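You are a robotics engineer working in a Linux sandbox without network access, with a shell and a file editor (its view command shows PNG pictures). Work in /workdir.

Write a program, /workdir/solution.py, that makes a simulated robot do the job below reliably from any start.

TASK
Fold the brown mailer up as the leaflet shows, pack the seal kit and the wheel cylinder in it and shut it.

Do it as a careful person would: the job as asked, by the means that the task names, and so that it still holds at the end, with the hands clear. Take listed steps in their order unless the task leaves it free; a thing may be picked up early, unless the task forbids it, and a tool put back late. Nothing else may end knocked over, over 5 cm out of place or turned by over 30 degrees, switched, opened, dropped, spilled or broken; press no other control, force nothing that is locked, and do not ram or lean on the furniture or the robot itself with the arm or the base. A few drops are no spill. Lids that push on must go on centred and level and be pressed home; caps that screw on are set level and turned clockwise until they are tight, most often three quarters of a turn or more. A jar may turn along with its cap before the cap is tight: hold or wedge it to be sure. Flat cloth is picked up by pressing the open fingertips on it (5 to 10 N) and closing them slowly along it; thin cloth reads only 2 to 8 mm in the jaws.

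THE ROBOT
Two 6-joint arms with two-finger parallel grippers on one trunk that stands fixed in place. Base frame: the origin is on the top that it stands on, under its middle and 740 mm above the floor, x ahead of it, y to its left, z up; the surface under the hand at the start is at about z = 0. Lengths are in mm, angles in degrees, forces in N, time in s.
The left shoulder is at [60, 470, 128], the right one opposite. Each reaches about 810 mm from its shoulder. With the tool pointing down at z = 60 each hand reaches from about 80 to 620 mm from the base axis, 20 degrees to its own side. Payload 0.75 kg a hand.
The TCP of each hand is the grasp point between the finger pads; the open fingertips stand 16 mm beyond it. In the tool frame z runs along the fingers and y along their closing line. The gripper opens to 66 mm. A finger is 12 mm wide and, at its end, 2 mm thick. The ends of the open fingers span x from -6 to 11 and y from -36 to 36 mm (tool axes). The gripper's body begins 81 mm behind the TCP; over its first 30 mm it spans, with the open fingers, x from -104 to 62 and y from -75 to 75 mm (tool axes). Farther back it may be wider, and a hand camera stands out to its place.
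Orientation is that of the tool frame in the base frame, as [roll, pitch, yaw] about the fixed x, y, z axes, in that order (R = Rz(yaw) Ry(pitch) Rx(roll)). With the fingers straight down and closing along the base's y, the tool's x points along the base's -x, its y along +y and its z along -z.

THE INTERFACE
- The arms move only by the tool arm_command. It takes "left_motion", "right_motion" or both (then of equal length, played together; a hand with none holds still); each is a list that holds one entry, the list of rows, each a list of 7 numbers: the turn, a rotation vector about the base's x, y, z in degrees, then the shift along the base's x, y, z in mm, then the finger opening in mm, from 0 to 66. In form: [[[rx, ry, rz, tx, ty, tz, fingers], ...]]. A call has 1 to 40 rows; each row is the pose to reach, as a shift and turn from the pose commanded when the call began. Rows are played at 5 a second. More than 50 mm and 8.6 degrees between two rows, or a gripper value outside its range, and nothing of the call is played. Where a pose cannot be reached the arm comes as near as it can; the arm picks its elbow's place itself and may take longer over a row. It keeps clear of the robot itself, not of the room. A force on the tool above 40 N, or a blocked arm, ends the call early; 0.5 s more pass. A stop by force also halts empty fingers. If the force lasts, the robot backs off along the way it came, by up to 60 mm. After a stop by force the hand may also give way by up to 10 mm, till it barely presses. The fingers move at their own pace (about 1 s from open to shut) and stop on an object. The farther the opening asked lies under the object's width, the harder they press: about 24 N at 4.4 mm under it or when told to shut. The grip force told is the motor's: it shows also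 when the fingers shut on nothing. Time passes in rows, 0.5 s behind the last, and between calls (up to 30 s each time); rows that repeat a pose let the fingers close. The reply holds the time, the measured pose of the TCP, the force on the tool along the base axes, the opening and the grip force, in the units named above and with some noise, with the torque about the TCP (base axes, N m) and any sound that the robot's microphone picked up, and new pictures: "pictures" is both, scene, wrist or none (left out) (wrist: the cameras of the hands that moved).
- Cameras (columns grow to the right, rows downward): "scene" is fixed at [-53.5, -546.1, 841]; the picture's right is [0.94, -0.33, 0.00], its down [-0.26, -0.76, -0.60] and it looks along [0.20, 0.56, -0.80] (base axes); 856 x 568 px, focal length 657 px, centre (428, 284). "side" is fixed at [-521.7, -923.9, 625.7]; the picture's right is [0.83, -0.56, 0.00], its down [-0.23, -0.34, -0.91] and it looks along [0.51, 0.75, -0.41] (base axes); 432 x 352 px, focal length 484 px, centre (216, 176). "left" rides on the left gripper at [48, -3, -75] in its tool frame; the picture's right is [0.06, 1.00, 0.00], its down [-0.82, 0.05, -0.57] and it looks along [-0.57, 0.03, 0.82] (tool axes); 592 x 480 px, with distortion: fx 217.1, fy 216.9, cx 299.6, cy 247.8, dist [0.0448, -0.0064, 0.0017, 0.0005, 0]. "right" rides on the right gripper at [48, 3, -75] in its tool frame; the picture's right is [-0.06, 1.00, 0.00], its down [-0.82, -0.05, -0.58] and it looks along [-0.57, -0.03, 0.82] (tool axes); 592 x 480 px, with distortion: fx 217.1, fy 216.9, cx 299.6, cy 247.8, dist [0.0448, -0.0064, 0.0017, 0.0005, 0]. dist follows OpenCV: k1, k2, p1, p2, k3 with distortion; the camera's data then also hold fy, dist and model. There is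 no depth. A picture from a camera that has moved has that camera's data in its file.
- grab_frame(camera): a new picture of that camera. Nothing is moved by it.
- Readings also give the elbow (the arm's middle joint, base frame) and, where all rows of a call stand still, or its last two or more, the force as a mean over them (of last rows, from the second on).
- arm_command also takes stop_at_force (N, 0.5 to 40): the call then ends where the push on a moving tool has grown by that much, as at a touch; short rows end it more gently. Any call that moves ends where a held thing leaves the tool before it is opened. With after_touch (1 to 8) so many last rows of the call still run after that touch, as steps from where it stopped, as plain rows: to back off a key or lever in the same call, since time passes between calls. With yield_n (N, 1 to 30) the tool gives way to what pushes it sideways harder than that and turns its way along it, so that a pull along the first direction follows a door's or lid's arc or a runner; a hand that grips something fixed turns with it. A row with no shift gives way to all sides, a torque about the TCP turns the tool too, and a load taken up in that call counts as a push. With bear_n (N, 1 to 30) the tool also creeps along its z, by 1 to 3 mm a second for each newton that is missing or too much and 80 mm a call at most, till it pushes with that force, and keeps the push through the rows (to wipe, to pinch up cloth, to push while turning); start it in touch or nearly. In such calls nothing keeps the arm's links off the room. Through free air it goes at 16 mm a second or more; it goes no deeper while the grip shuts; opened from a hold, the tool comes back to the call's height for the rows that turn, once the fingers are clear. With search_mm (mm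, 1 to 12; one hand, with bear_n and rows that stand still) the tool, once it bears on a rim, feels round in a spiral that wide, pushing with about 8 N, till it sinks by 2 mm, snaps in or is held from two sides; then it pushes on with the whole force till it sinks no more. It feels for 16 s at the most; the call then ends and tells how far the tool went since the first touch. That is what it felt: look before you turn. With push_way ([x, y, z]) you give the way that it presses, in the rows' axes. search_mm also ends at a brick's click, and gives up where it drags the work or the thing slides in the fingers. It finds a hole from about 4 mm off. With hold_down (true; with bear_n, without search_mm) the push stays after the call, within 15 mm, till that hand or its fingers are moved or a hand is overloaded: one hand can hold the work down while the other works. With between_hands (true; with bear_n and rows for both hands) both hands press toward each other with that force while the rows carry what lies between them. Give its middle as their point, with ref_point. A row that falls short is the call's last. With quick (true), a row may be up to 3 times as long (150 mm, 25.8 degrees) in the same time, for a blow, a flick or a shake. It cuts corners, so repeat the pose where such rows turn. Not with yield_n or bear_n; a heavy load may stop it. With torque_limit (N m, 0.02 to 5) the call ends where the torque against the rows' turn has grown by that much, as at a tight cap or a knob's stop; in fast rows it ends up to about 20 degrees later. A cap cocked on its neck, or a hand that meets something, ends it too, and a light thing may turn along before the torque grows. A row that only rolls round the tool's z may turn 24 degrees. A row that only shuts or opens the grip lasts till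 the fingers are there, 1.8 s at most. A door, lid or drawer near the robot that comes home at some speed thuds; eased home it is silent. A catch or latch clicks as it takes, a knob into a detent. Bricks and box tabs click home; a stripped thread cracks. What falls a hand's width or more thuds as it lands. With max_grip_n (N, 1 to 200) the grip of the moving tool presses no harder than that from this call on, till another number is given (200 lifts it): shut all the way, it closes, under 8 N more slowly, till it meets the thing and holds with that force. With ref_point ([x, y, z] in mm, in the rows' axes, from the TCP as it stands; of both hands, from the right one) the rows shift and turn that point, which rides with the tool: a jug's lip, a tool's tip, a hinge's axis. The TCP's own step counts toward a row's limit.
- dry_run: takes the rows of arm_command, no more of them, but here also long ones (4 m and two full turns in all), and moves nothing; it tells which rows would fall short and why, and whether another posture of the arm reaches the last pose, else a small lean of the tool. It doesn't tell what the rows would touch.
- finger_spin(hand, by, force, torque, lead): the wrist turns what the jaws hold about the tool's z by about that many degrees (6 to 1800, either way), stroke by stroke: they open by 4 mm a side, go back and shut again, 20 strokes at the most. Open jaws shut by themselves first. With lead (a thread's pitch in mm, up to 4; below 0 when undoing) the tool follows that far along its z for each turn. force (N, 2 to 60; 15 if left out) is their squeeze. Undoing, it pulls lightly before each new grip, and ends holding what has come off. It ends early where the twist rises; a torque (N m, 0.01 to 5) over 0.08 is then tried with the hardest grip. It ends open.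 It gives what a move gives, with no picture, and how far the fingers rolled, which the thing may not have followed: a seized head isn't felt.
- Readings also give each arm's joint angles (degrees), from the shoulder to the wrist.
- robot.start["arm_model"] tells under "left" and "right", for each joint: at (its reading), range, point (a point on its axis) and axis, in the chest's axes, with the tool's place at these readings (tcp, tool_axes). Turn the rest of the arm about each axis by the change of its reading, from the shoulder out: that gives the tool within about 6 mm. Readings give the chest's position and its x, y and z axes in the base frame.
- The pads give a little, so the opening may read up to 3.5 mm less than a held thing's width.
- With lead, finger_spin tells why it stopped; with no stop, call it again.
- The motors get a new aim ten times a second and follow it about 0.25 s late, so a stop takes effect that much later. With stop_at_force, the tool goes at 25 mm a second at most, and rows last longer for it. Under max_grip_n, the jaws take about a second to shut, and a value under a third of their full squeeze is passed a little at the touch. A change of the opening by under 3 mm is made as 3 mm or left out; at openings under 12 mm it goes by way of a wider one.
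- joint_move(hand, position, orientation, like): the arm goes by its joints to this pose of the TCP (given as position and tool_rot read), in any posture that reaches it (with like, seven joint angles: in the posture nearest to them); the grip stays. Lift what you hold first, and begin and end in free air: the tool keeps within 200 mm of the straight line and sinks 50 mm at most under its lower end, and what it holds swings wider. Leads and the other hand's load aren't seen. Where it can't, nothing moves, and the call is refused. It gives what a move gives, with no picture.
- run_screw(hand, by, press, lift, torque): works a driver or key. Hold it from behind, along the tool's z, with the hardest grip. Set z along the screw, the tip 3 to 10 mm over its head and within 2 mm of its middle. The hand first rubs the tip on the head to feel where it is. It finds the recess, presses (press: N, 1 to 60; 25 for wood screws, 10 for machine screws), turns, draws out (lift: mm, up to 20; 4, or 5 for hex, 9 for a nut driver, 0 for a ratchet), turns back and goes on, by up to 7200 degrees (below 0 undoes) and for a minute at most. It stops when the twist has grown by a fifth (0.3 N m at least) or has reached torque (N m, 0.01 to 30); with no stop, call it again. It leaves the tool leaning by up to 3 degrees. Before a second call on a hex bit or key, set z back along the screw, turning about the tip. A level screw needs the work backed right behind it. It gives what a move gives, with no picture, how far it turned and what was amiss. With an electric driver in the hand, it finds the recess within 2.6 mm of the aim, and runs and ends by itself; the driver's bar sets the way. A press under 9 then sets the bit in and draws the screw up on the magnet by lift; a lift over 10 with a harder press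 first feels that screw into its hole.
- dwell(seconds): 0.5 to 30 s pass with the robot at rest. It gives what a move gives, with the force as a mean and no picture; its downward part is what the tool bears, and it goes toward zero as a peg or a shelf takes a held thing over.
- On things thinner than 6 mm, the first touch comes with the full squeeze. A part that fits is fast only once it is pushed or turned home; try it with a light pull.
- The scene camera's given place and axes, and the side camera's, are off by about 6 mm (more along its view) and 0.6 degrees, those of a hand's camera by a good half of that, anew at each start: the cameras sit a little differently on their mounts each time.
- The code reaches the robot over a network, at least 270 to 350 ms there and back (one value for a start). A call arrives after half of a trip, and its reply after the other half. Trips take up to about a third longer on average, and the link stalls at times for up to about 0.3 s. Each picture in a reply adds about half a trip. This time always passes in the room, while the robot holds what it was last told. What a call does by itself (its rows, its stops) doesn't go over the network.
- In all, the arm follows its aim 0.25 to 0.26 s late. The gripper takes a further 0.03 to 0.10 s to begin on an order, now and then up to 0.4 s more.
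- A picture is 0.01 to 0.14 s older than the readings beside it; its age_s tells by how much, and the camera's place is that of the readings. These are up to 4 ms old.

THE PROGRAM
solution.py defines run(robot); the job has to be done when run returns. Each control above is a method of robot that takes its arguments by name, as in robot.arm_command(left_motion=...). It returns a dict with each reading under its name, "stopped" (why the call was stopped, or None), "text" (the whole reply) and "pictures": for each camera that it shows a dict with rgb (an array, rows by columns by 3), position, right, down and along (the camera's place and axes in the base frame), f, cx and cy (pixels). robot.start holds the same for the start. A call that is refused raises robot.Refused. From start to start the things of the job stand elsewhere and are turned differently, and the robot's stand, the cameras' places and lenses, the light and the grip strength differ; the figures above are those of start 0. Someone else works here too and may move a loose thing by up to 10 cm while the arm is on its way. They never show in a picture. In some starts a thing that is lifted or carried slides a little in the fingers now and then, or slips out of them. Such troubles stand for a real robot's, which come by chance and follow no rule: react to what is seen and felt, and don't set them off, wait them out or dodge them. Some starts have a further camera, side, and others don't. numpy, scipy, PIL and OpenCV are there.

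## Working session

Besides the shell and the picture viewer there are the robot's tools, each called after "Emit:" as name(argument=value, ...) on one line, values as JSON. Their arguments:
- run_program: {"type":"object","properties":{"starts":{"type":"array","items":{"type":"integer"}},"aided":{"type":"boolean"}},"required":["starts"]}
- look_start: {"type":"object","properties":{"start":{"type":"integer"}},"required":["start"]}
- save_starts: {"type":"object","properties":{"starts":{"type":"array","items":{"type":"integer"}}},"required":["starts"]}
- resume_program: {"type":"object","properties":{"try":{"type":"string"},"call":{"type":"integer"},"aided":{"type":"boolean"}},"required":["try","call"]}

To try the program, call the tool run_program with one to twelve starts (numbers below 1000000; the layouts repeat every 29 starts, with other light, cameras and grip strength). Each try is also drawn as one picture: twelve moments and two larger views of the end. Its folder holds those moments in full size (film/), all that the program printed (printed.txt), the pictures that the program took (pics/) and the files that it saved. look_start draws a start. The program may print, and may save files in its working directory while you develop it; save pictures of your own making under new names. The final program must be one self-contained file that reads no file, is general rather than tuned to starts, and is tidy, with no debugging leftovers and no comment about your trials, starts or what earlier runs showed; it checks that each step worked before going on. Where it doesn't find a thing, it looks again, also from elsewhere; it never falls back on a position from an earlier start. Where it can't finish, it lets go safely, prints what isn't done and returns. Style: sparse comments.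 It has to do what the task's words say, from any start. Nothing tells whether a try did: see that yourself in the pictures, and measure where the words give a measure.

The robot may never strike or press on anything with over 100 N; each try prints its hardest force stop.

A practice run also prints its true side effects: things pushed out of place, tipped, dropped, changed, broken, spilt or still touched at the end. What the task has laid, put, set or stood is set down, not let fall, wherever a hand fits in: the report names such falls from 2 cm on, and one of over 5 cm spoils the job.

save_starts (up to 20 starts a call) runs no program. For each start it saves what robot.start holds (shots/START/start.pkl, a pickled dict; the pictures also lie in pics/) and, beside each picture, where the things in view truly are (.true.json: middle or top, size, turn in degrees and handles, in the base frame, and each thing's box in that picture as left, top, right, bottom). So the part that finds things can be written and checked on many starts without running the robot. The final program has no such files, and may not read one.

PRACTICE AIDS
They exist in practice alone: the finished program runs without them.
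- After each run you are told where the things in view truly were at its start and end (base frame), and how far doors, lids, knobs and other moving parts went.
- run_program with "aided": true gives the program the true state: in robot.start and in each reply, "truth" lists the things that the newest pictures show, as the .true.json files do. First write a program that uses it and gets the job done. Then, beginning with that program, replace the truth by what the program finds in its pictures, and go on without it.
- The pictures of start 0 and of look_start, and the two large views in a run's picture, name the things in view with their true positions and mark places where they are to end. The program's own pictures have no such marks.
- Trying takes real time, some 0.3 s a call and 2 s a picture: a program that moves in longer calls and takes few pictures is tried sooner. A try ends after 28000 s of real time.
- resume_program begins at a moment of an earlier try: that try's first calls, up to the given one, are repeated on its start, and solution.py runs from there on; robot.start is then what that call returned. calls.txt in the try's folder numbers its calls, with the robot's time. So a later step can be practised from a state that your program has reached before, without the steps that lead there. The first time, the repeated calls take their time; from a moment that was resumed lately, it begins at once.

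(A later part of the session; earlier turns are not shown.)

```bash
cd /workdir; cat dev/job.py
```

```text
class Failed(Exception): pass
UP = A(0, 0, 1)
DOWNWARD = dict(push_way=[0, 0, -1])
def pad(R, width):
    """The tip of the lower finger."""
    a, c = TIP + A(0, width / 2, 0), TIP - A(0, width / 2, 0)
    return a if (R @ a)[2] < (R @ c)[2] else c
def nose(R, way, width=0):
    """How far the fingertips stand out from their middle along a way."""
    C = np.array([(x, y, 16.) for x in (-6, 11) for y in (-width / 2 - 2, width / 2 + 2)])
    return ((C - TIP) @ R.T @ way).max()
def sole(R, width=0):
    """The lowest point of the fingertips, from their middle."""
    C = (np.array([(x, y, 16.) for x in (-6, 11) for y in (-width / 2 - 2, width / 2 + 2)]) - TIP) @ R.T
    w = np.exp(C[:, 2].min() - C[:, 2]); return A(*(w @ C / w.sum())[:2], C[:, 2].min())
def give(h):
    """How far the arm yields upward, in mm per N."""
    return .1 + .9 * (np.linalg.norm((h.tip() - h.kin.point[0])[:2]) / 600) ** 2
def touch(b, h, p, R, off):
    """Sets a fingertip lightly on the table. Returns the height at which it came to rest."""
    p = p + ((R @ (off - TIP))[2] + nose(R, -UP, h.grip)) * UP
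    b.go({h: [(p + 20 * UP, R), (p + 9 * UP,)]}, off=off, speed=8)
    b.settle({h: (p + 6 * UP, R)}, off=off, n=2)
    b.go({h: [(p - max(2, 3 * give(h)) * UP,)]}, off=off, speed=4)
    for _ in range(4):
        z = h.tip(off)[2]; b.go({h: [(h.aimed(off)[0] - 1.5 * UP,)]}, off=off)
        if z - h.tip(off)[2] < .4: break
    log('  touch', h.name[0], 'z %.1f give %.2f pen %.1f' % (h.tip(off)[2] - p[2], give(h), (h.tip(off) - h.aimed(off)[0])[2]), 'F', h.get('force'))
    return h.tip(off)[2]
def hold(b, goals, force=18, **kw):
    """Presses on the card with the fingertips."""
    low = {h: p - sole(R, h.grip) for h, (p, R) in goals.items()}
    b.go({h: [(low[h] + 24 * UP, goals[h][1]), (low[h] + 8 * UP,)] for h in goals}, speed=14)
    b.settle({h: (low[h] + 5 * UP, goals[h][1]) for h in goals}, tol=2, n=1)
    b.go({h: [(low[h],)] for h in goals}, speed=4, hold=0)
    b.go({h: [(low[h],)] for h in goals}, hold=7, bear_n=force, **DOWNWARD, **kw)
    for h in goals: log('  hold', h.name[0], b.box.local(h.tip() - low[h] + b.box.p), 'F', h.get('force'), h.get('torque').tolist())
def let_go(b, hands, by=60):
    """Lifts hands that pressed. Pressing has shifted their commanded poses, which are set anew."""
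    b.go({h: [(h.tip() + 25 * UP,), (h.tip() + 25 * UP - (by - 25) * h.true()[1][:, 2],)] for h in hands}, speed=20, hold=0)
    for h in hands: b.resync(h)
def flip(b, h, hinge, out, length, Q, to):
    """Bends a flat flap up: one fingertip presses on the card by the crease, the jaws draw the other against the flap's edge,
    and the hand turns about the crease. Q gives the hand for each tilt."""
    off = pad(Q(15), 66); other = lambda: h.tip(TIP - (off - TIP) * h.width() / 66); mine = lambda: h.tip(TIP + (off - TIP) * h.width() / 66); tilt = 1.8
    tell = lambda t: log('   ', t, 'out', b.box.local(mine()), 'in', b.box.local(other()), 'tilt %.1f' % tilt, 'F', (h.get('force') @ Rz(b.box.yaw)).round(), 'w', h.width(), h.get('gripper_force'))
    touch(b, h, hinge + out * (length + 2.5), Q(7), off); tell('touch'); table = mine()[2]
    b.go({h: [(h.aimed(off)[0] - 2 * out, Q(tilt))]}, off=off, hold=6, bear_n=18, **DOWNWARD); tell('down'); card = other()[2]
    for _ in range(5):
        miss = mine()[2] - table - max(0, other()[2] - card)
        if -.3 < miss < .4: break
        tilt += (miss - .1) * .7; b.go({h: [(None, Q(tilt))]}, off=2 * TIP - off, hold=2, bear_n=18, **DOWNWARD); tell('level')
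    b.go({h: [(None, None, 45)]}, hold=4, max_grip_n=12); tell('nip')
    p, R = h.true(); pivot = (hinge + 1.5 * UP - p) @ R
    if h.width() > 52:
        b.go({h: [(h.aimed(pivot)[0] - 11 * out, Q(tilt - to))]}, off=pivot, turn=4, bear_n=13, hold=0, **DOWNWARD); tell('flip'); peek(b, 'flip', (h.name,), use=False)
    p = h.tip(pivot); b.go({h: [(p + 10 * UP, None, min(66, h.width() + 4)), (p + 24 * UP, None, 66), (p + 45 * UP + 14 * out, Q(0))]}, off=pivot, speed=12, hold=0, max_grip_n=200); b.resync(h)
def raise_edge(b, h, name, at, heading, length, roll, to=36):
    """at is a point of the flap's crease."""
    m = b.box; Q = lambda t: m.aim(heading, t, roll); off = pad(Q(15), 66); out = lambda: -m.way(*Rz(heading)[:, 0]); flat = at - length * Rz(heading)[:2, 0]
    travel(b, h, (m.at(*flat, 60) + 10 * out(), Q(6)), grip=66, off=off); peek(b, 'before', (h.name,))
    for k in range(3):
        flip(b, h, m.at(*at, 0), out(), length, Q, to); peek(b, 'let', (h.name,), **{name: 13})
        if m.on(name, *flat, 0)[2] > 7: return
    b.bad = 1
def scoop(b, h, name, flat, heading, roll, skew=0, tilt=40):
    """Gets the lower finger under the raised edge of a flap."""
    m = b.box; R = m.aim(heading + skew, tilt, roll); off = pad(R, 66); out = -m.way(*Rz(heading)[:, 0])
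    edge = m.on(name, *flat, 0) * A(1, 1, 0); travel(b, h, (edge + 12 * out + 60 * UP, R), grip=66, off=off); touch(b, h, edge + 9 * out, R, off)
    b.go({h: [(edge - 17 * out + (h.aimed(off)[0][2] + 2) * UP,)]}, off=off, speed=6); show(b, 'under', h, off=off)
def flips(b):
    travel(b, b.R, (A(300, -150, 150), aim(90, 20, 0)))
    b.bad = 0; raise_edge(b, b.L, 'innerR', A(-28, -160), 90, 63, 90)
    raise_edge(b, b.L, 'front', A(-51.5, -38), 0, 65.1, -90)
    raise_edge(b, b.L, 'tuck', A(216.1, -22), 180, 58.1, 90)
    if b.bad: raise Failed('not raised')
def follow(b, h, way, off=TIP, lag=0, most=28, near=2.5, tries=3, loose=None):
    """Goes through poses under load, one at a time, and leads by what the arm has yielded so far."""
    for k, (p, *rest) in enumerate(way + way[-1:] * tries):
        if b.go({h: [(p + lag, *rest)]}, speed=9, off=off, hold=0)['stopped']: return None
        lack = p - h.tip(off); log('    lack', lack @ Rz(b.box.yaw), 'lag', (lag + 0 * p) @ Rz(b.box.yaw), 'F', (h.get('force') @ Rz(b.box.yaw)).round(), 'other', (b.L if h is b.R else b.R).get('force').round()) if k >= len(way) - 1 else 0
        if k >= len(way) - 1 and np.linalg.norm(lack) < near: break
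        lag = lag + .85 * lack; lag *= min(1, most / np.linalg.norm(lag))
        if loose is not None: lag -= loose * (lag @ loose - np.clip(lag @ loose, -14, 4 + k))
    return lag
def arc(at, a0, a1, step=9): return [at(a) for a in np.linspace(a0, a1, int(abs(a1 - a0) / step) + 2)[1:]]
def start(b):
    b.L.dq, b.R.dq = DQ0; peek(b, 'start')
def drag(b, x, y, goal, hands=None):
    """Moves the blank with hands that press on it already. It takes two to turn it."""
    m, hands = b.box, hands or (b.L, b.R)
    for k in range(4):
        yaw = goal if len(hands) > 1 else m.yaw
        spot = {h: (m.local(h.tip()), Rz(-m.yaw) @ h.aimed()[1], h.aimed()[0] - h.tip()) for h in hands}
        turn, step = (yaw - m.yaw) * 1.1, A(x, y, 0) - m.p; n = int(max(abs(turn) / 3, np.linalg.norm(step) / 10)) + 1
        at = lambda p, R, lead, t: (m.p + step * t + Rz(m.yaw + turn * t) @ p + lead, Rz(m.yaw + turn * t * b.along) @ R)
        b.go({h: [at(*spot[h], k / n) for k in range(1, n + 1)] for h in hands}, bear_n=8, **DOWNWARD); show(b, 'moved'); peek(b, 'moved', pose=(x, y, yaw))
        if (abs(yaw - m.yaw) < 2.5 or len(hands) < 2) and np.linalg.norm(A(x, y, 0) - m.p) < 6: break
def turn1(b):
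    m, L, R = b.box, b.L, b.R; b.along = 0
    goals = {L: (m.at(90, 70, 3), aim(-70, 0, 0)), R: (m.at(0, -145, 3), aim(100, 42, 0))}
    b.go({h: h.swing(p + 70 * UP, Q, 0, TIP) for h, (p, Q) in goals.items()}); hold(b, goals, 6); peek(b, 'pressed')
    drag(b, 148, 166, 53); let_go(b, goals); peek(b, 'shifted', pose=(144, 168, 53))
FLANKS = np.array([(x, y * (2 + .44 * d), -d) for d in np.arange(0, 60, 1.) for x in (min(-8, -5 - .33 * d), max(9, 5 + .33 * d)) for y in (-1, 1)])
def face(m, name, u, v, R, inner=False, top=99):
    """Where the shut fingertips are when they, or their flanks up to top above them, bear on a panel's outer (or inner) face, for each angle of its crease."""
    _, _, out, shape = PANELS[name]; rest = max(np.dot(shape, out)) - np.dot((u, v), out)
    def at(a):
        F = m.frames(**{name: a})[name][0]; n = F[:, 2] * (-1 if inner else 1); Q = R(a) if callable(R) else R; P = FLANKS @ Q.T
        return m.on(name, u, v, 3 * inner, **{name: a}) - n * (P @ n)[(P @ F @ A(*out, 0) < rest) & (P[:, 2] < top)].max(), Q
    return at
def travel(b, h, *poses, grip=0, off=TIP):
    for p, R in poses: b.go({h: h.swing(p, R, grip, off)}, off=off, hold=0)
def blend(m, a0, a1, R0, R1): return lambda a: m.aim(*(A(*R0) + (A(*R1) - R0) * np.clip((a - a0) / (a1 - a0), 0, 1)))
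def crease(b, h, name, at, a0, forces=(20, 23, 25, 26), to=160):
    """Folds a wall over nearly flat, as its crease springs back by half."""
    m = b.box; follow(b, h, arc(at, a0, 140), tries=0); p0 = h.tip(); way = m.way(-.3 * PANELS[name][2][0], 0, -.95); angles = np.arange(175, 120, -5)
    for f in forces:
        b.go({h: [(None,)]}, hold=7, bear_n=f, push_way=[*map(float, way)]); got = np.interp(h.tip()[2], [at(a)[0][2] for a in angles], angles)
        peek(b, 'deep%d' % f, use=False, **{name: 160}); log('    got', got, 'F', h.get('force'), m.local(h.tip()))
        if got >= to: break
    h.sunk(h.tip() - p0 + way * (f - 8) * give(h)); b.go({h: arc(at, 150, 75, 12)})
def hold_outer(b, u, tilt=45):
    m, R = b.box, b.R; Q = m.aim(85 if u < 0 else 97, tilt, 0)
    travel(b, R, (m.at(u, -155, 70), Q)); hold(b, {R: (m.at(u, -141, 3), Q)}, 18); peek(b, 'held')
def back_in(b): hold_outer(b, -8); scoop(b, b.L, 'tuck', (274.2, -22), 180, 90)
chain = lambda a: dict(back=a, lid=a * .2, tuck=12)
def back_up(b):
    m, L = b.box, b.L; Q = L.aimed()[1]; off = pad(Q, 66); at = lambda a: (m.on('tuck', 254, -22, 0, **chain(a)), Q)
    b.go({L: arc(at, 2, 58, 6)}, off=off, speed=15); peek(b, 'up', use=False, **chain(58))
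    b.go({L: arc(at, 58, 22, 6) + [(at(20)[0] + m.way(45, 0, 0),)]}, off=off, speed=20); peek(b, 'free', back=27, lid=1, tuck=10)
    if m.angle['back'] < 10: raise Failed('back')
def back_over(b):
    m, L = b.box, b.L; Q = m.aim(180, 48, 180); edge = m.on('tuck', 274.2, -22, 0); top = lambda a: m.on('tuck', 274.2, -22, 0, **chain(a)) + m.way(-2, 0, -28)
    travel(b, L, (edge + m.way(25, 0, -28), Q))
    b.go({L: [(edge + m.way(-2, 0, -28),)] + [(top(a),) for a in np.linspace(m.angle['back'] + 3, 62, 5)]}, speed=15); peek(b, 'up', use=False, **chain(62))
    at = lambda a: face(m, 'back', np.interp(a, (95, 135), (104, 124)), -60, blend(m, 110, 170, (180, 48, 180), (180, 32, 180)))(a); b.go({L: [at(66)]}, speed=12); peek(b, 'down', use=False, back=66, lid=8, tuck=10)
    crease(b, L, 'back', at, 66); b.go({L: [(at(75)[0] + m.way(30, 0, 0),)]}); b.resync(L); peek(b, 'free', back=89, lid=1, bearL=-38, bearR=-38)
def back_ear_(b):
    m, L = b.box, b.L; at = face(m, 'bearR', 85, -116, m.aim(172, 43, 180), top=25); p, Q = at(m.angle['bearR'] - 22)
    travel(b, L, (m.at(105, -80, 38), Q)); b.go({L: [(p,)] + arc(at, -50, 62)}, speed=12); peek(b, 'ear', use=False, bearR=62); b.go({L: [(m.at(60, -122, 38),), (m.at(120, -110, 70),)]}); peek(b, 'free', bearR=28, back=88)
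def turn2(b):
    m, L, R = b.box, b.L, b.R; Q = m.aim(-90, 0, -10); b.along = .7
    travel(b, L, (m.at(150, -40, 280), m.aim(180, 20, 180)), (m.at(-70, 60, 290), Q), (m.at(-70, 60, 80), Q))
    hold(b, {L: (m.at(-70, 60, 3), Q)}, 8); peek(b, 'pressed'); drag(b, 266, 158, 11); let_go(b, [L, R]); peek(b, 'shifted')
def front_in(b): hold_outer(b, 6); scoop(b, b.L, 'front', (-116.6, -38), 0, -90, skew=-18)
def front_up(b):
    m, L = b.box, b.L; Q = L.aimed()[1]; off = pad(Q, 66); at = lambda a: (m.on('front', -100, -38, -5 * min(a / 45, 1), front=a), Q)
    follow(b, L, arc(at, 5, 92), off, tries=0); peek(b, 'up', use=False, front=90)
    b.go({L: arc(at, 92, 40) + [(at(40)[0] + m.way(-30, 10, 5),), (at(40)[0] + m.way(-30, 10, 40),)]}, off=off); peek(b, 'free', front=48)
def front_over(b):
    m, L = b.box, b.L; at = lambda a: face(m, 'front', np.interp(a, (95, 135), (-104, -111)), -62, blend(m, 60, 170, (-32, 42, -160), (-26, 30, -160)))(a); a0 = max(m.angle['front'] - 3, 35); p, Q = at(a0)
    travel(b, L, (p + m.way(-22, 15, 50), Q), (p + m.way(-22, 5, 3), Q)); b.go({L: [(p,)]}, speed=12); peek(b, 'ready', use=False)
    crease(b, L, 'front', at, a0, (22, 24, 25, 26), 154); b.go({L: [(at(75)[0] + m.way(-20, 10, 60),)]}); b.resync(L); peek(b, 'free', front=89, fearL=-38, fearR=-38)
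class Side:
    """The mailer as seen for the work on one side. Figures are given for the right one and mirrored for the left."""
    def __init__(s, b, end):
        s.m, s.end, s.k = b.box, end, 1 if end == 'R' else -1; s.work, s.hold = (b.R, b.L)[::s.k]
    def n(s, name): return name if name in PANELS else name + s.end
    def all(s, angles): return {s.n(k): a for k, a in angles.items()}
    def at(s, u, v, z): return s.m.at(u, v * s.k, z)
    def way(s, u, v, z): return s.m.way(u, v * s.k, z)
    def aim(s, heading, tilt, roll): return s.m.aim(heading * s.k, tilt, roll * s.k)
    def on(s, name, u, v, z=1.5, **angles): return s.m.on(s.n(name), u, v * s.k, z, **s.all(angles))
    def face(s, name, u, v, R, **kw): return face(s.m, s.n(name), u, v * s.k, R, **kw)
    def angle(s, name): return s.m.angle[s.n(name)]
def finger(R, way, width):
    """The tip of the finger that lies toward a way."""
    return TIP + A(0, width / 2, 0) * np.sign(R[:, 1] @ way)
def hold_in(b, s, v=5, force=22):
    """Straddles the front wall and presses on the floor with the inner finger."""
    Q = s.aim(-108, 30, 198); p = s.at(-22, v, 3); off = finger(Q, s.way(1, 0, 0), 66)
    travel(b, s.hold, (p + s.way(-55, 40, 100), Q), (p + 80 * UP, Q), grip=66, off=off); hold(b, {s.hold: (p, Q)}, force)
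def hold_left(b):
    let_go(b, [b.R], 70); travel(b, b.R, (A(270, -110, 150), aim(90, 30, 0))); hold_in(b, Side(b, 'R'), force=8); peek(b, 'held'); b.along = 0; drag(b, 236, 162, 0, [b.L])
    b.go({b.L: [(None,)]}, hold=7, bear_n=20, **DOWNWARD); peek(b, 'held'); show(b, 'held', b.L)
def sweep(b, s, name, e, Q, more=()):
    """Sweeps an ear round from the side with the inner face of one finger, low down, so that its wall does not lean."""
    h = s.work
    def at(a, r, z, w):
        side = finger(Q, s.way(e, 0, 0), w) - TIP
        return s.at(e * (51.5 - r * np.sin(np.radians(a))), -88 - r * np.cos(np.radians(a)), z) - Q @ side, Q, w
    p = at(-68, 45, 17, 60)[0]; travel(b, h, (p + s.way(-15 * e, -70, 50), Q), (p + s.way(0, -40, 8), Q), grip=60); b.go({h: [(p,)]}, speed=12); peek(b, 'ready', use=False)
    way = [at(*k) for k in ((-50, 26, 17, 60), (-20, 24, 17, 60), (5, 26, 17, 44), (25, 30, 19, 28), (42, 33, 21, 28), (58, 34, 23, 28), (74, 34, 25, 28), (90, 34, 27, 28), *more)]
    follow(b, h, way, tries=1, most=10); peek(b, 'ear', use=False, **{s.n(name): 145 if more else 90})
    b.go({h: way[:6:-1] + ([(s.at(-22, -102, 30),), (s.at(-25, -130, 90),)] if more else [(s.at(15 * e, -125, 27),), (s.at(10 * e, -170, 70),)])}, speed=20); peek(b, 'free', **{s.n(name): 78 if more else 48})
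def ear(b, s, name, e, R0, R1, to=168):
    m, h = b.box, s.work; wall = 'back' if e > 0 else 'front'; m.angle[wall] = 80
    height = lambda a: 31 if e > 0 else np.interp(a, (70, 120), (15, 33))
    at = lambda a: s.face(name, (51.5 + height(a)) * e, -121, blend(s, -35, 145, R0, R1), top=57 - height(a))(a); a0 = s.angle(name) - 15; p, Q = at(a0)
    travel(b, h, (p + s.way(-15, -60, 25), Q), (p + s.way(-10, -28, 0), Q)); b.go({h: [(p,)]}, speed=15); peek(b, 'ready', use=False)
    follow(b, h, arc(at, a0, to, 16), tries=1, most=10); peek(b, 'over', use=False, **{s.n(name): to - 5})
    b.go({h: [(p, Q) for p, Q in arc(at, to, 60, 14)] + [(s.at(20 * e - 10, -150, 50),)]}); peek(b, 'free', **{s.n(name): 78, wall: 76})
def ear_b1(b): s = Side(b, 'R'); sweep(b, s, 'bear', 1, s.aim(92, 48, 0))
def ear_b2(b): ear(b, Side(b, 'R'), 'bear', 1, (34, 43, 150), (38, 42, 150))
def ear_f(b): s = Side(b, 'R'); sweep(b, s, 'fear', -1, s.aim(88, 34, 0), [(102, 34, 29, 0), (116, 35, 31, 0), (128, 35, 33, 0), (140, 36, 33, 0), (152, 36, 33, 0), (162, 36, 33, 0)])
def upright(b):
    s = Side(b, 'R'); m, h = b.box, s.work; Q = s.aim(88, 30, 0); at = s.face('front', -102, -58, Q); p = at(m.angle['front'] - 12)[0]
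    travel(b, h, (p + s.way(-10, -70, 45), Q), (p + s.way(-10, -30, 0), Q)); follow(b, h, [(p, Q), at(85), at(96)], tries=1, most=8); peek(b, 'nudge', use=False, front=95)
    b.go({h: [(at(80)[0],), (p + s.way(-10, 0, 0),), (p + s.way(-10, -90, 60),)]}, speed=12); peek(b, 'free', front=89)
    Q = s.aim(75, 45, -30); k = m.angle; top = lambda a, bend: s.on('tuck', 245, -52, -8, back=a, lid=k['lid'] + bend, tuck=k['tuck'] + bend / 2); p = top(k['back'] - 5, 0)
    travel(b, h, (s.at(-20, -170, 190), Q), (p + s.way(10, -70, 10), Q)); b.go({h: [(p + s.way(10, 0, 0),), (top(91, 5),)]}, speed=10); peek(b, 'nudge', use=False, back=89)
    b.go({h: [(p,), (p + s.way(0, -70, 10),)]}, speed=12); peek(b, 'free', back=88)
def wing_back(b):
    """Bends the lid's wing back, out of the side wall's way."""
    s = Side(b, 'R'); m, h = b.box, s.work; Q = s.aim(38, 42, 150); at = lambda t: (s.on('wing', 174, -119, 7, back=80 - 22 * t, lid=m.angle['lid'] - 9 * t, wing=-42 * t), Q)
    travel(b, h, (at(-.3)[0] + s.way(0, -10, 0), Q)); b.go({h: [at(t) for t in np.linspace(0, 1, 5)]}, speed=15); peek(b, 'bent', use=False, back=58, lid=-4, wingR=-42)
    b.go({h: [at(t) for t in (.5, 0, -.2)] + [(s.at(-10, -170, 130),)]}, speed=20); peek(b, 'free', back=79, lid=2, wingR=-18)
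def rehold(b):
    s = Side(b, 'R'); h = s.hold; Q = h.aimed()[1]; b.go({h: [(h.tip() + 25 * UP,)]}, speed=15); b.resync(h); hold(b, {h: (s.at(-22, 40, 3), Q)}, 18); peek(b, 'held')
def side_in(b): scoop(b, b.R, 'innerR', (-6, -223), 90, -90)
curl = lambda a: dict(outerR=a, topR=6 + a * .12, innerR=6 + a * .1)
def side_up(b):
    m, R = b.box, b.R; Q = R.aimed()[1]; off = pad(Q, 66); at = lambda a: (m.on('innerR', -6, -200, 0, **curl(a)), Q)
    b.go({R: arc(at, 2, 76, 8)}, off=off, speed=15); peek(b, 'up', use=False, **curl(76), fearR=82, bearR=82)
    b.go({R: arc(at, 76, 25, 8) + [(at(25)[0] + m.way(0, -45, 0),)]}, off=off, speed=20); peek(b, 'free', **curl(36))
def side_over(b):
    m, R = b.box, b.R; Q = lambda t: rotv(m.way(0, -15, 0)) @ m.aim(90, t, 90); lead = lambda w: TIP + A(0, w / 2, 0) * np.sign(Q(0)[:, 1] @ m.way(0, 1, 0))
    e = m.on('innerR', -10, -223, 0); a0 = m.angle['outerR']; top = lambda a: m.on('innerR', -10, -223, 0, **curl(a)) + m.way(0, -9, -20)
    travel(b, R, (e + m.way(0, -60, 60), m.aim(90, 12, 0)), (e + m.way(0, -40, 0), Q(8)), (e + m.way(0, -25, -20), Q(8)), grip=66, off=lead(66)); peek(b, 'ready', use=False)
    b.go({R: [(top(a),) for a in np.linspace(a0, 75, 4)]}, off=lead(66), speed=15); peek(b, 'push', use=False, **curl(75), fearR=85, bearR=85)
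    for outer, g, tilt, w in ((84, 50, 10, 66), (86, 90, 12, 66), (90, 120, 12, 50), (90, 150, 8, 30), (90, 165, 4, 20), (90, 172, 2, 16)):
        k = dict(outerR=outer, topR=g / 2, innerR=g / 2); p = m.on('innerR', -10, -204, 0, **k) - Q(tilt) @ (lead(w) - TIP)
        b.go({R: [(p, Q(tilt), w)]}, speed=10); peek(b, 'roll%d' % g, ('right',), use=False, **k, fearR=90, bearR=90)
    b.go({R: [(m.at(-10, -85, 22), Q(0), 0)]}, hold=8); show(b, 'pinch', R); peek(b, 'pinch', ('scene', 'right', 'left'), use=False)
    b.go({R: [(None, None, 30)]}, hold=3); peek(b, 'open', ('scene', 'right'))
```

```bash
cd /workdir; cat dev/x1.py; cat dev/dbg.py; cat dev/box.py; cat dev/arm.py
```

```text
def run(robot): steps(robot, [(f.__name__, f) for f in (start, turn1, flips, back_in, back_up, back_over, turn2, front_in, front_up, front_over, hold_left, ear_b1, ear_b2, wing_back, ear_f, upright, rehold, side_in, side_up, side_over)[:STOP]])
STOP = 99
import pickle, os, json
LOG = open('log.txt', 'w')
np.set_printoptions(precision=1, suppress=True, linewidth=200)
def log(*a): print(*a, file=LOG, flush=True)
MOCK = os.getcwd() == '/tmp/mock'
TRUTH, TRACE, N = {}, [], [0]
NAMES = {'front wall': 'front', 'back wall': 'back', 'lid': 'lid', 'tuck flap': 'tuck'}
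for _s, _n in (('left', 'L'), ('right', 'R')):
    NAMES.update({_s + k: v + _n for k, v in ((' front ear', 'fear'), (' back ear', 'bear'), (' lid wing', 'wing'), (' outer wall', 'outer'), (' wall top', 'top'), (' inner wall', 'inner'))})
KNOWN = tuple(h + k + ':' for h in ('left_', 'right_') for k in ('position', 'tool_rot', 'force', 'torque', 'gripper_width', 'gripper_force', 'joint angles', 'elbow')) + ('time_s', 'chest', 'taken', 'stops so', 'left_mean', 'right_mean', 'left joints allow', 'right joints allow', 'left_still', 'right_still')
def take(r):
    for x in r.get('truth') or []:
        k = x['name'].replace('brown mailer ', ''); TRUTH[NAMES.get(k, k)] = x
_call, _go = Bot.call, Bot.go
def _logged(s, name, **a):
    N[0] += 1; r = _call(s, name, **a); take(r)
    for l in r.get('text', '').split('\n'):
        if l and not l.startswith(KNOWN) and name != 'grab_frame': log(N[0], '>>', l[:230])
    return r
def _traced(s, ways, *a, **k):
    q0 = {h: h.q() for h in ways}
    r = _go(s, ways, *a, **k)
    for h in ways:
        TRACE.append(dict(n=N[0], h=h.name, q0=q0[h], q=h.q(), aim=h.aim, way=h.way, bias=h.bias, qc=h.aim + h.lead(h.aim), F=h.get('force'), M=h.get('torque'), z=h.tip()[2], stop=r['stopped']))
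    if r['stopped'] and 'limit' in r['stopped']: raise Failed('stop')
    return r
Bot.call, Bot.go = _logged, _traced
def show(b, tag, *hs, off=TIP):
    m = b.box
    for h in hs or (b.L, b.R):
        log(N[0], tag, h.name[0], 'tip', m.local(h.tip(off)), 'err', (h.tip(off) - h.aimed(off)[0]) @ Rz(m.yaw), 'F', (h.get('force') @ Rz(m.yaw)).round(), 'w', h.width())
def peek(b, tag, cams=('scene',), use=True, **expect):
    TRUTH.clear(); m = b.box
    if MOCK:
        b.r.expect(b, tag, expect); return
    for c in cams:
        r = b.call('grab_frame', camera=c)
        pickle.dump((r, b.last), open('%03d_%s_%s.pkl' % (N[0], tag, c), 'wb'))
    t = TRUTH.get('brown mailer')
    log(N[0], tag, 't', b.last['time_s'], t and (t['centre'], t['yaw'] + 90, t['tilt']), ' '.join('%s=%.0f' % (k, TRUTH[k]['now']) for k in PANELS if abs(TRUTH.get(k, {}).get('now', 0)) >= 1.5))
    if use:
        if t and t['tilt'] < 3: m.p, m.yaw = A(*t['centre'][:2], 0), t['yaw'] + 90
        m.angle.update({k: TRUTH[k]['now'] for k in PANELS if 'now' in TRUTH.get(k, {})})
DQ0 = A(2.0, .4, -.5, -3.3, -.4, .2), A(-.2, 0, .3, -.3, .25, -4.3)
def steps(robot, todo):
    """Runs the steps; /workdir/resume.pkl (if there) is the state saved after one of them."""
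    old = pickle.load(open('/workdir/resume.pkl', 'rb')) if os.path.exists('/workdir/resume.pkl') else None
    if old: robot.start.setdefault('arm_model', old['arm_model'])
    b = Bot(robot); model = robot.start['arm_model']; take(robot.start)
    if MOCK: robot.bot = b
    if old:
        for h in (b.L, b.R): vars(h).update(old[h.name])
        vars(b.box).update(old['box']); vars(b).update(old['bot']); N[0] = old['n']
        todo = todo[[n for n, _ in todo].index(old['step']) + 1:]
        if MOCK: robot.place(old)
    for name, f in todo:
        log('==', name)
        try: f(b)
        except Failed as e: log('FAILED', e); peek(b, 'failed', ('scene', 'left', 'right')); return
        st = dict(step=name, n=N[0], arm_model=model, box=vars(b.box), last={k: v for k, v in b.last.items() if k != 'pictures'},
                  bot={k: v for k, v in vars(b).items() if k not in ('r', 'last', 'box', 'L', 'R')})
        for h in (b.L, b.R): st[h.name] = {k: v for k, v in vars(h).items() if k not in ('bot', 'kin')}
        pickle.dump(st, open('state_%s.pkl' % name, 'wb'))
def mirrored(half): return half + [(u, -v) for u, v in half[::-1] if v]
def panels():
    """name: (parent, point on the crease, way in which the flat panel points, outline)"""
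    P = dict(base=(None, (0, 0), (1, 0), mirrored([(-51.5, 88.2), (51.5, 88.2)])),
             front=('base', (-51.5, 0), (-1, 0), mirrored([(-116.6, 85), (-51.5, 85)])),
             back=('base', (51.5, 0), (1, 0), mirrored([(51.5, 85), (116.5, 85)])),
             lid=('back', (116.5, 0), (1, 0), mirrored([(116.5, 77), (216.1, 77)])),
             tuck=('lid', (216.1, 0), (1, 0), mirrored([(216.1, 72.6), (255, 72.4), (263, 70), (268.5, 65.6), (272.3, 60), (274.2, 52)])))
    ear = [(54.5, 85), (58, 132.3), (98.4, 132.3), (113, 106.3), (114.8, 85)]
    wing = [(120, 77), (124.5, 97.7), (131.8, 108.4), (141, 118), (150.7, 126), (160.3, 132.8), (189.5, 132.9), (209, 77)]
    band = lambda w0, v0, w1, v1: [(-w0, v0), (-w1, v1), (w1, v1), (w0, v0)]
    for s, n in ((1, 'L'), (-1, 'R')):
        for name, parent, v, poly in (('fear', 'front', 85, [(-u, v) for u, v in ear]), ('bear', 'back', 85, ear), ('wing', 'lid', 77, wing),
                                      ('outer', 'base', 88.2, band(52.9, 88.2, 52.9, 153.2)), ('top', 'outer' + n, 153.2, band(48.7, 153.2, 48.7, 160)),
                                      ('inner', 'top' + n, 160, band(48.7, 160, 45.7, 223))):
            P[name + n] = (parent, (0, s * v), (0, s), [(u, s * v) for u, v in poly])
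    return P
PANELS = panels()
class Mailer:
    """Pose and crease angles. Its frame: origin under the middle of the floor, u toward the lid, v to the left."""
    def __init__(s):
        s.p, s.yaw, s.angle = np.zeros(3), 0., dict.fromkeys(PANELS, 0.)
    def at(s, *p): return s.p + Rz(s.yaw) @ A(*p)
    def way(s, *p): return Rz(s.yaw) @ A(*p)
    def local(s, p): return (p - s.p) @ Rz(s.yaw)
    def aim(s, heading, tilt, roll=0): return aim(heading + s.yaw, tilt, roll)
    def frames(s, **angle):
        F = {}
        for name, (parent, at, out, _) in PANELS.items():
            if parent is None: F[name] = Rz(s.yaw), s.p; continue
            R, t = F[parent]; h = A(*at, 1.5); Q = rotv(A(out[1], -out[0], 0) * angle.get(name, s.angle[name]))
            F[name] = R @ Q, t + R @ (h - Q @ h)
        return F
    def on(s, name, u, v, z=1.5, **angle):
        R, t = s.frames(**angle)[name]; return R @ A(u, v, z) + t
def frame(z, x):
    z = unit(z); x = unit(np.asarray(x, float) - z * np.dot(x, z))
    return np.column_stack([x, np.cross(z, x), z])
DOWN = frame([0, 0, -1], [-1, 0, 0])
def aim(heading, tilt, roll=0):
    """Fingers lean by tilt from straight down toward heading; at roll 0 they close across that heading."""
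    return Rz(heading) @ rotv([0, -tilt, 0]) @ Rz(roll) @ DOWN
JOINTS = [0, 1, 3, 4, 5, 6]
TIP = A(2., 0, 16)
class Kin:
    def __init__(s, m, chest):
        s.q0 = A(*m['at'])[JOINTS]; s.range = np.array(m['range'], float)[JOINTS]
        s.axis = [unit(m['axis'][j]) for j in JOINTS]; s.point = [A(*m['point'][j]) + chest for j in JOINTS]
        s.tcp = A(*m['tcp']) + chest
        U, _, V = np.linalg.svd(np.array(m['tool_axes'], float).T); s.tool = U @ V
    def fk(s, q, full=False):
        R, t, ax, pt = np.eye(3), np.zeros(3), [], []
        for a0, p0, d in zip(s.axis, s.point, q - s.q0):
            a, p = R @ a0, R @ p0 + t; ax.append(a); pt.append(p)
            Q = rotv(a * d); R = Q @ R; t = Q @ (t - p) + p
        p, R = R @ s.tcp + t, R @ s.tool
        if not full: return p, R
        ax, pt = np.array(ax), np.array(pt)
        return p, R, np.r_[np.radians(np.cross(ax, p - pt)).T, ax.T], pt
    def ik(s, p, R, q):
        W = A(1, 1, 1, 3, 3, 3)
        for _ in range(60):
            p1, R1, J, _ = s.fk(q, True)
            e = np.r_[p - p1, np.degrees(cv2.Rodrigues(R @ R1.T)[0].ravel())] * W
            if np.abs(e).max() < .02: break
            J = J * W[:, None]; d = np.linalg.solve(J.T @ J + np.eye(6) * .01, J.T @ e)
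            q = np.clip(q + d * min(1, 15 / np.abs(d).max()), *s.range.T)
        return q, np.abs(e).max()
    def solve(s, p, R):
        """Joint angles for a pose with the wrist bent downward, or None."""
        w = p - R[:, 2] * 200 - s.point[0]; w0 = s.point[4] - s.point[0]
        q1 = s.q0[0] + s.axis[0][2] * ((np.degrees(np.arctan2(w[1], w[0]) - np.arctan2(w0[1], w0[0])) + 180) % 360 - 180)
        for q6 in (0, 120, -120):
            q, err = s.ik(p, R, A(q1, 10, 100, 0, 60, q6))
            if err < 1 and q[4] > 0 and abs(q[3]) < 150: return q
class Hand:
    def __init__(s, bot, name):
        s.bot, s.name = bot, name
        s.kin = Kin(bot.last['arm_model'][name], A(0, 0, round(bot.last['chest position'][2])))
        s.dq = np.zeros(6); s.way = np.zeros(6); s.bias = np.zeros(6)
        s.drag = A(.22, 1., .45, .12, .18, .05); s.doubt = np.array([np.diag([.1, (.35 * f) ** 2]) for f in s.drag]); s.learnt = s.q()
        s.aim = s.q(); s.cmd = s.kin.fk(s.aim + s.lead(s.aim))
        s.grip = float(np.clip(round(s.width()), 0, 66))
    def get(s, k): return np.array(s.bot.last[s.name + '_' + k], float)
    def width(s): return float(s.get('gripper_width'))
    def read(s): return s.get('position'), rpy(s.get('tool_rot'))
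    def q(s):
        q = s.get('joint angles')[JOINTS]; p, R, J, _ = s.kin.fk(q, True); J = J[:3]
        return q + J.T @ np.linalg.solve(J @ J.T + np.eye(3) * .3, s.get('position') - p)
    def true(s): return s.kin.fk(s.q() + s.dq)
    def tip(s, off=TIP):
        p, R = s.true(); return p + R @ off
    def lead(s, q):
        """How far the command has to run ahead of each joint: sag under the arm's weight and friction."""
        r = s.stretch(q)
        return A(0, -.55 * r, -.45, 0, -.05, 0) + s.drag * s.way * A(1, .35 + .75 * r, 1, 1, 1, 1) + s.bias
    def stretch(s, q):
        pt = s.kin.fk(q, True)[3]; return np.linalg.norm(pt[4, :2] - pt[0, :2]) / 450
    def learn(s):
        """Takes what the joints still lack, at rest in free air, into the estimates of sag and friction."""
        q = s.q(); miss = s.aim - q; moved = np.abs(q - s.learnt).max()
        for j, w in enumerate(s.way * A(1, .35 + .75 * s.stretch(q), 1, 1, 1, 1)):
            P = s.doubt[j] + np.diag([.02 + min(moved, 40) * .002, .0005]); H = A(1, w); K = P @ H / (H @ P @ H)
            s.bias[j] += K[0] * miss[j]; s.drag[j] = np.clip(s.drag[j] + K[1] * miss[j], 0, 2); s.doubt[j] = P - np.outer(K, H @ P)
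        s.aim = s.learnt = q
    def rebase(s):
        s.cmd = s.read(); s.aim = s.q(); s.way = np.zeros(6); s.bias = np.zeros(6)
    def sunk(s, by): s.cmd = s.cmd[0] + by, s.cmd[1]
    def aimed(s, off=TIP):
        p, R = s.kin.fk(s.aim + s.dq); return p + R @ off, R
    def rows(s, way, speed, turn, off):
        p, R = s.aimed(off); q = s.aim + s.dq; g = s.grip; out = []
        for w in way:
            w = (*w, None, None)
            p1 = p if w[0] is None else np.asarray(w[0], float); R1 = R if w[1] is None else w[1]; g1 = g if w[2] is None else w[2]
            d = logr(R1 @ R.T)
            n = max(1, int(np.ceil(max(np.linalg.norm(p1 - p) / speed, np.linalg.norm(d) / turn) - 1e-3)))
            for k in range(1, n + 1):
                Rk = rotv(d * k / n) @ R; pk = p + (p1 - p) * k / n
                q, err = s.kin.ik(pk - Rk @ off, Rk, q)
                if err > 1: raise ValueError('unreachable %s %s %s' % (s.name, pk, q))
                out.append((q - s.dq, g + (g1 - g) * k / n))
            p, R, g = p1, R1, g1
        return out
    def swing(s, p, R, grip, off, speed=40, turn=7.):
        """Rows to a pose far off: the point goes straight, the wrist turns the way its joints allow."""
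        q0, q1 = s.aim + s.dq, s.kin.solve(p - R @ off, R); p0 = s.aimed(off)[0]
        if q1 is None: raise ValueError('unreachable %s %s' % (s.name, p))
        Rs = [s.kin.fk(q0 + (q1 - q0) * t)[1] for t in np.linspace(0, 1, 9)]
        return [(p0 + (p - p0) * k / 8, Rs[k], grip) for k in range(1, 9)] if abs(q1 - q0)[3:].max() > 60 else [(p, R, grip)]
    def play(s, rows):
        p0, R0 = s.cmd; out = []
        for q, s.grip in rows:
            s.way = np.clip(s.way + (q - s.aim) / .08, -1, 1); s.aim = q
            p, R = s.kin.fk(q + s.lead(q)); step, turn = p - s.cmd[0], logr(R @ s.cmd[1].T)
            k = 1 / max(1, np.linalg.norm(step) / 49, np.linalg.norm(turn) / 8.5)
            s.cmd = p, R = s.cmd[0] + k * step, rotv(k * turn) @ s.cmd[1]
            out.append([*map(float, logr(R @ R0.T)), *map(float, p - p0), float(s.grip)])
        return [out]
class Bot:
    def __init__(s, robot):
        s.r = robot; s.last = robot.start; s.box = Mailer()
        s.L, s.R = Hand(s, 'left'), Hand(s, 'right')
    def call(s, name, **a):
        r = getattr(s.r, name)(**a)
        if 'left_position' in r: s.last = r
        return r
    def go(s, ways, speed=30, turn=6.5, hold=1, off=TIP, **kw):
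        rows = {h: h.rows(w, speed, turn, off[h] if isinstance(off, dict) else off) for h, w in ways.items()}
        n = max(len(v) for v in rows.values()) + hold
        for v in rows.values(): v += [v[-1]] * (n - len(v))
        for i in range(0, n, 40):
            r = s.call('arm_command', **{h.name + '_motion': h.play(v[i:i + 40]) for h, v in rows.items()}, **kw)
            if r['stopped']:
                for h in rows: h.rebase()
                break
        return r
    def settle(s, goals, off=TIP, tol=1., n=3):
        for _ in range(n):
            bad = {h: [g] for h, g in goals.items() if np.linalg.norm(h.tip(off) - g[0]) > tol}
            for h in goals: h.learn()
            if not bad: break
            s.go(bad, off=off)
    def resync(s, h):
        h.cmd = p, R = h.kin.fk(h.aim + h.lead(h.aim))
        s.call('joint_move', hand=h.name, position=[*map(float, p)], orientation=[*map(float, Rot.from_matrix(R).as_euler('xyz', degrees=True))])
```

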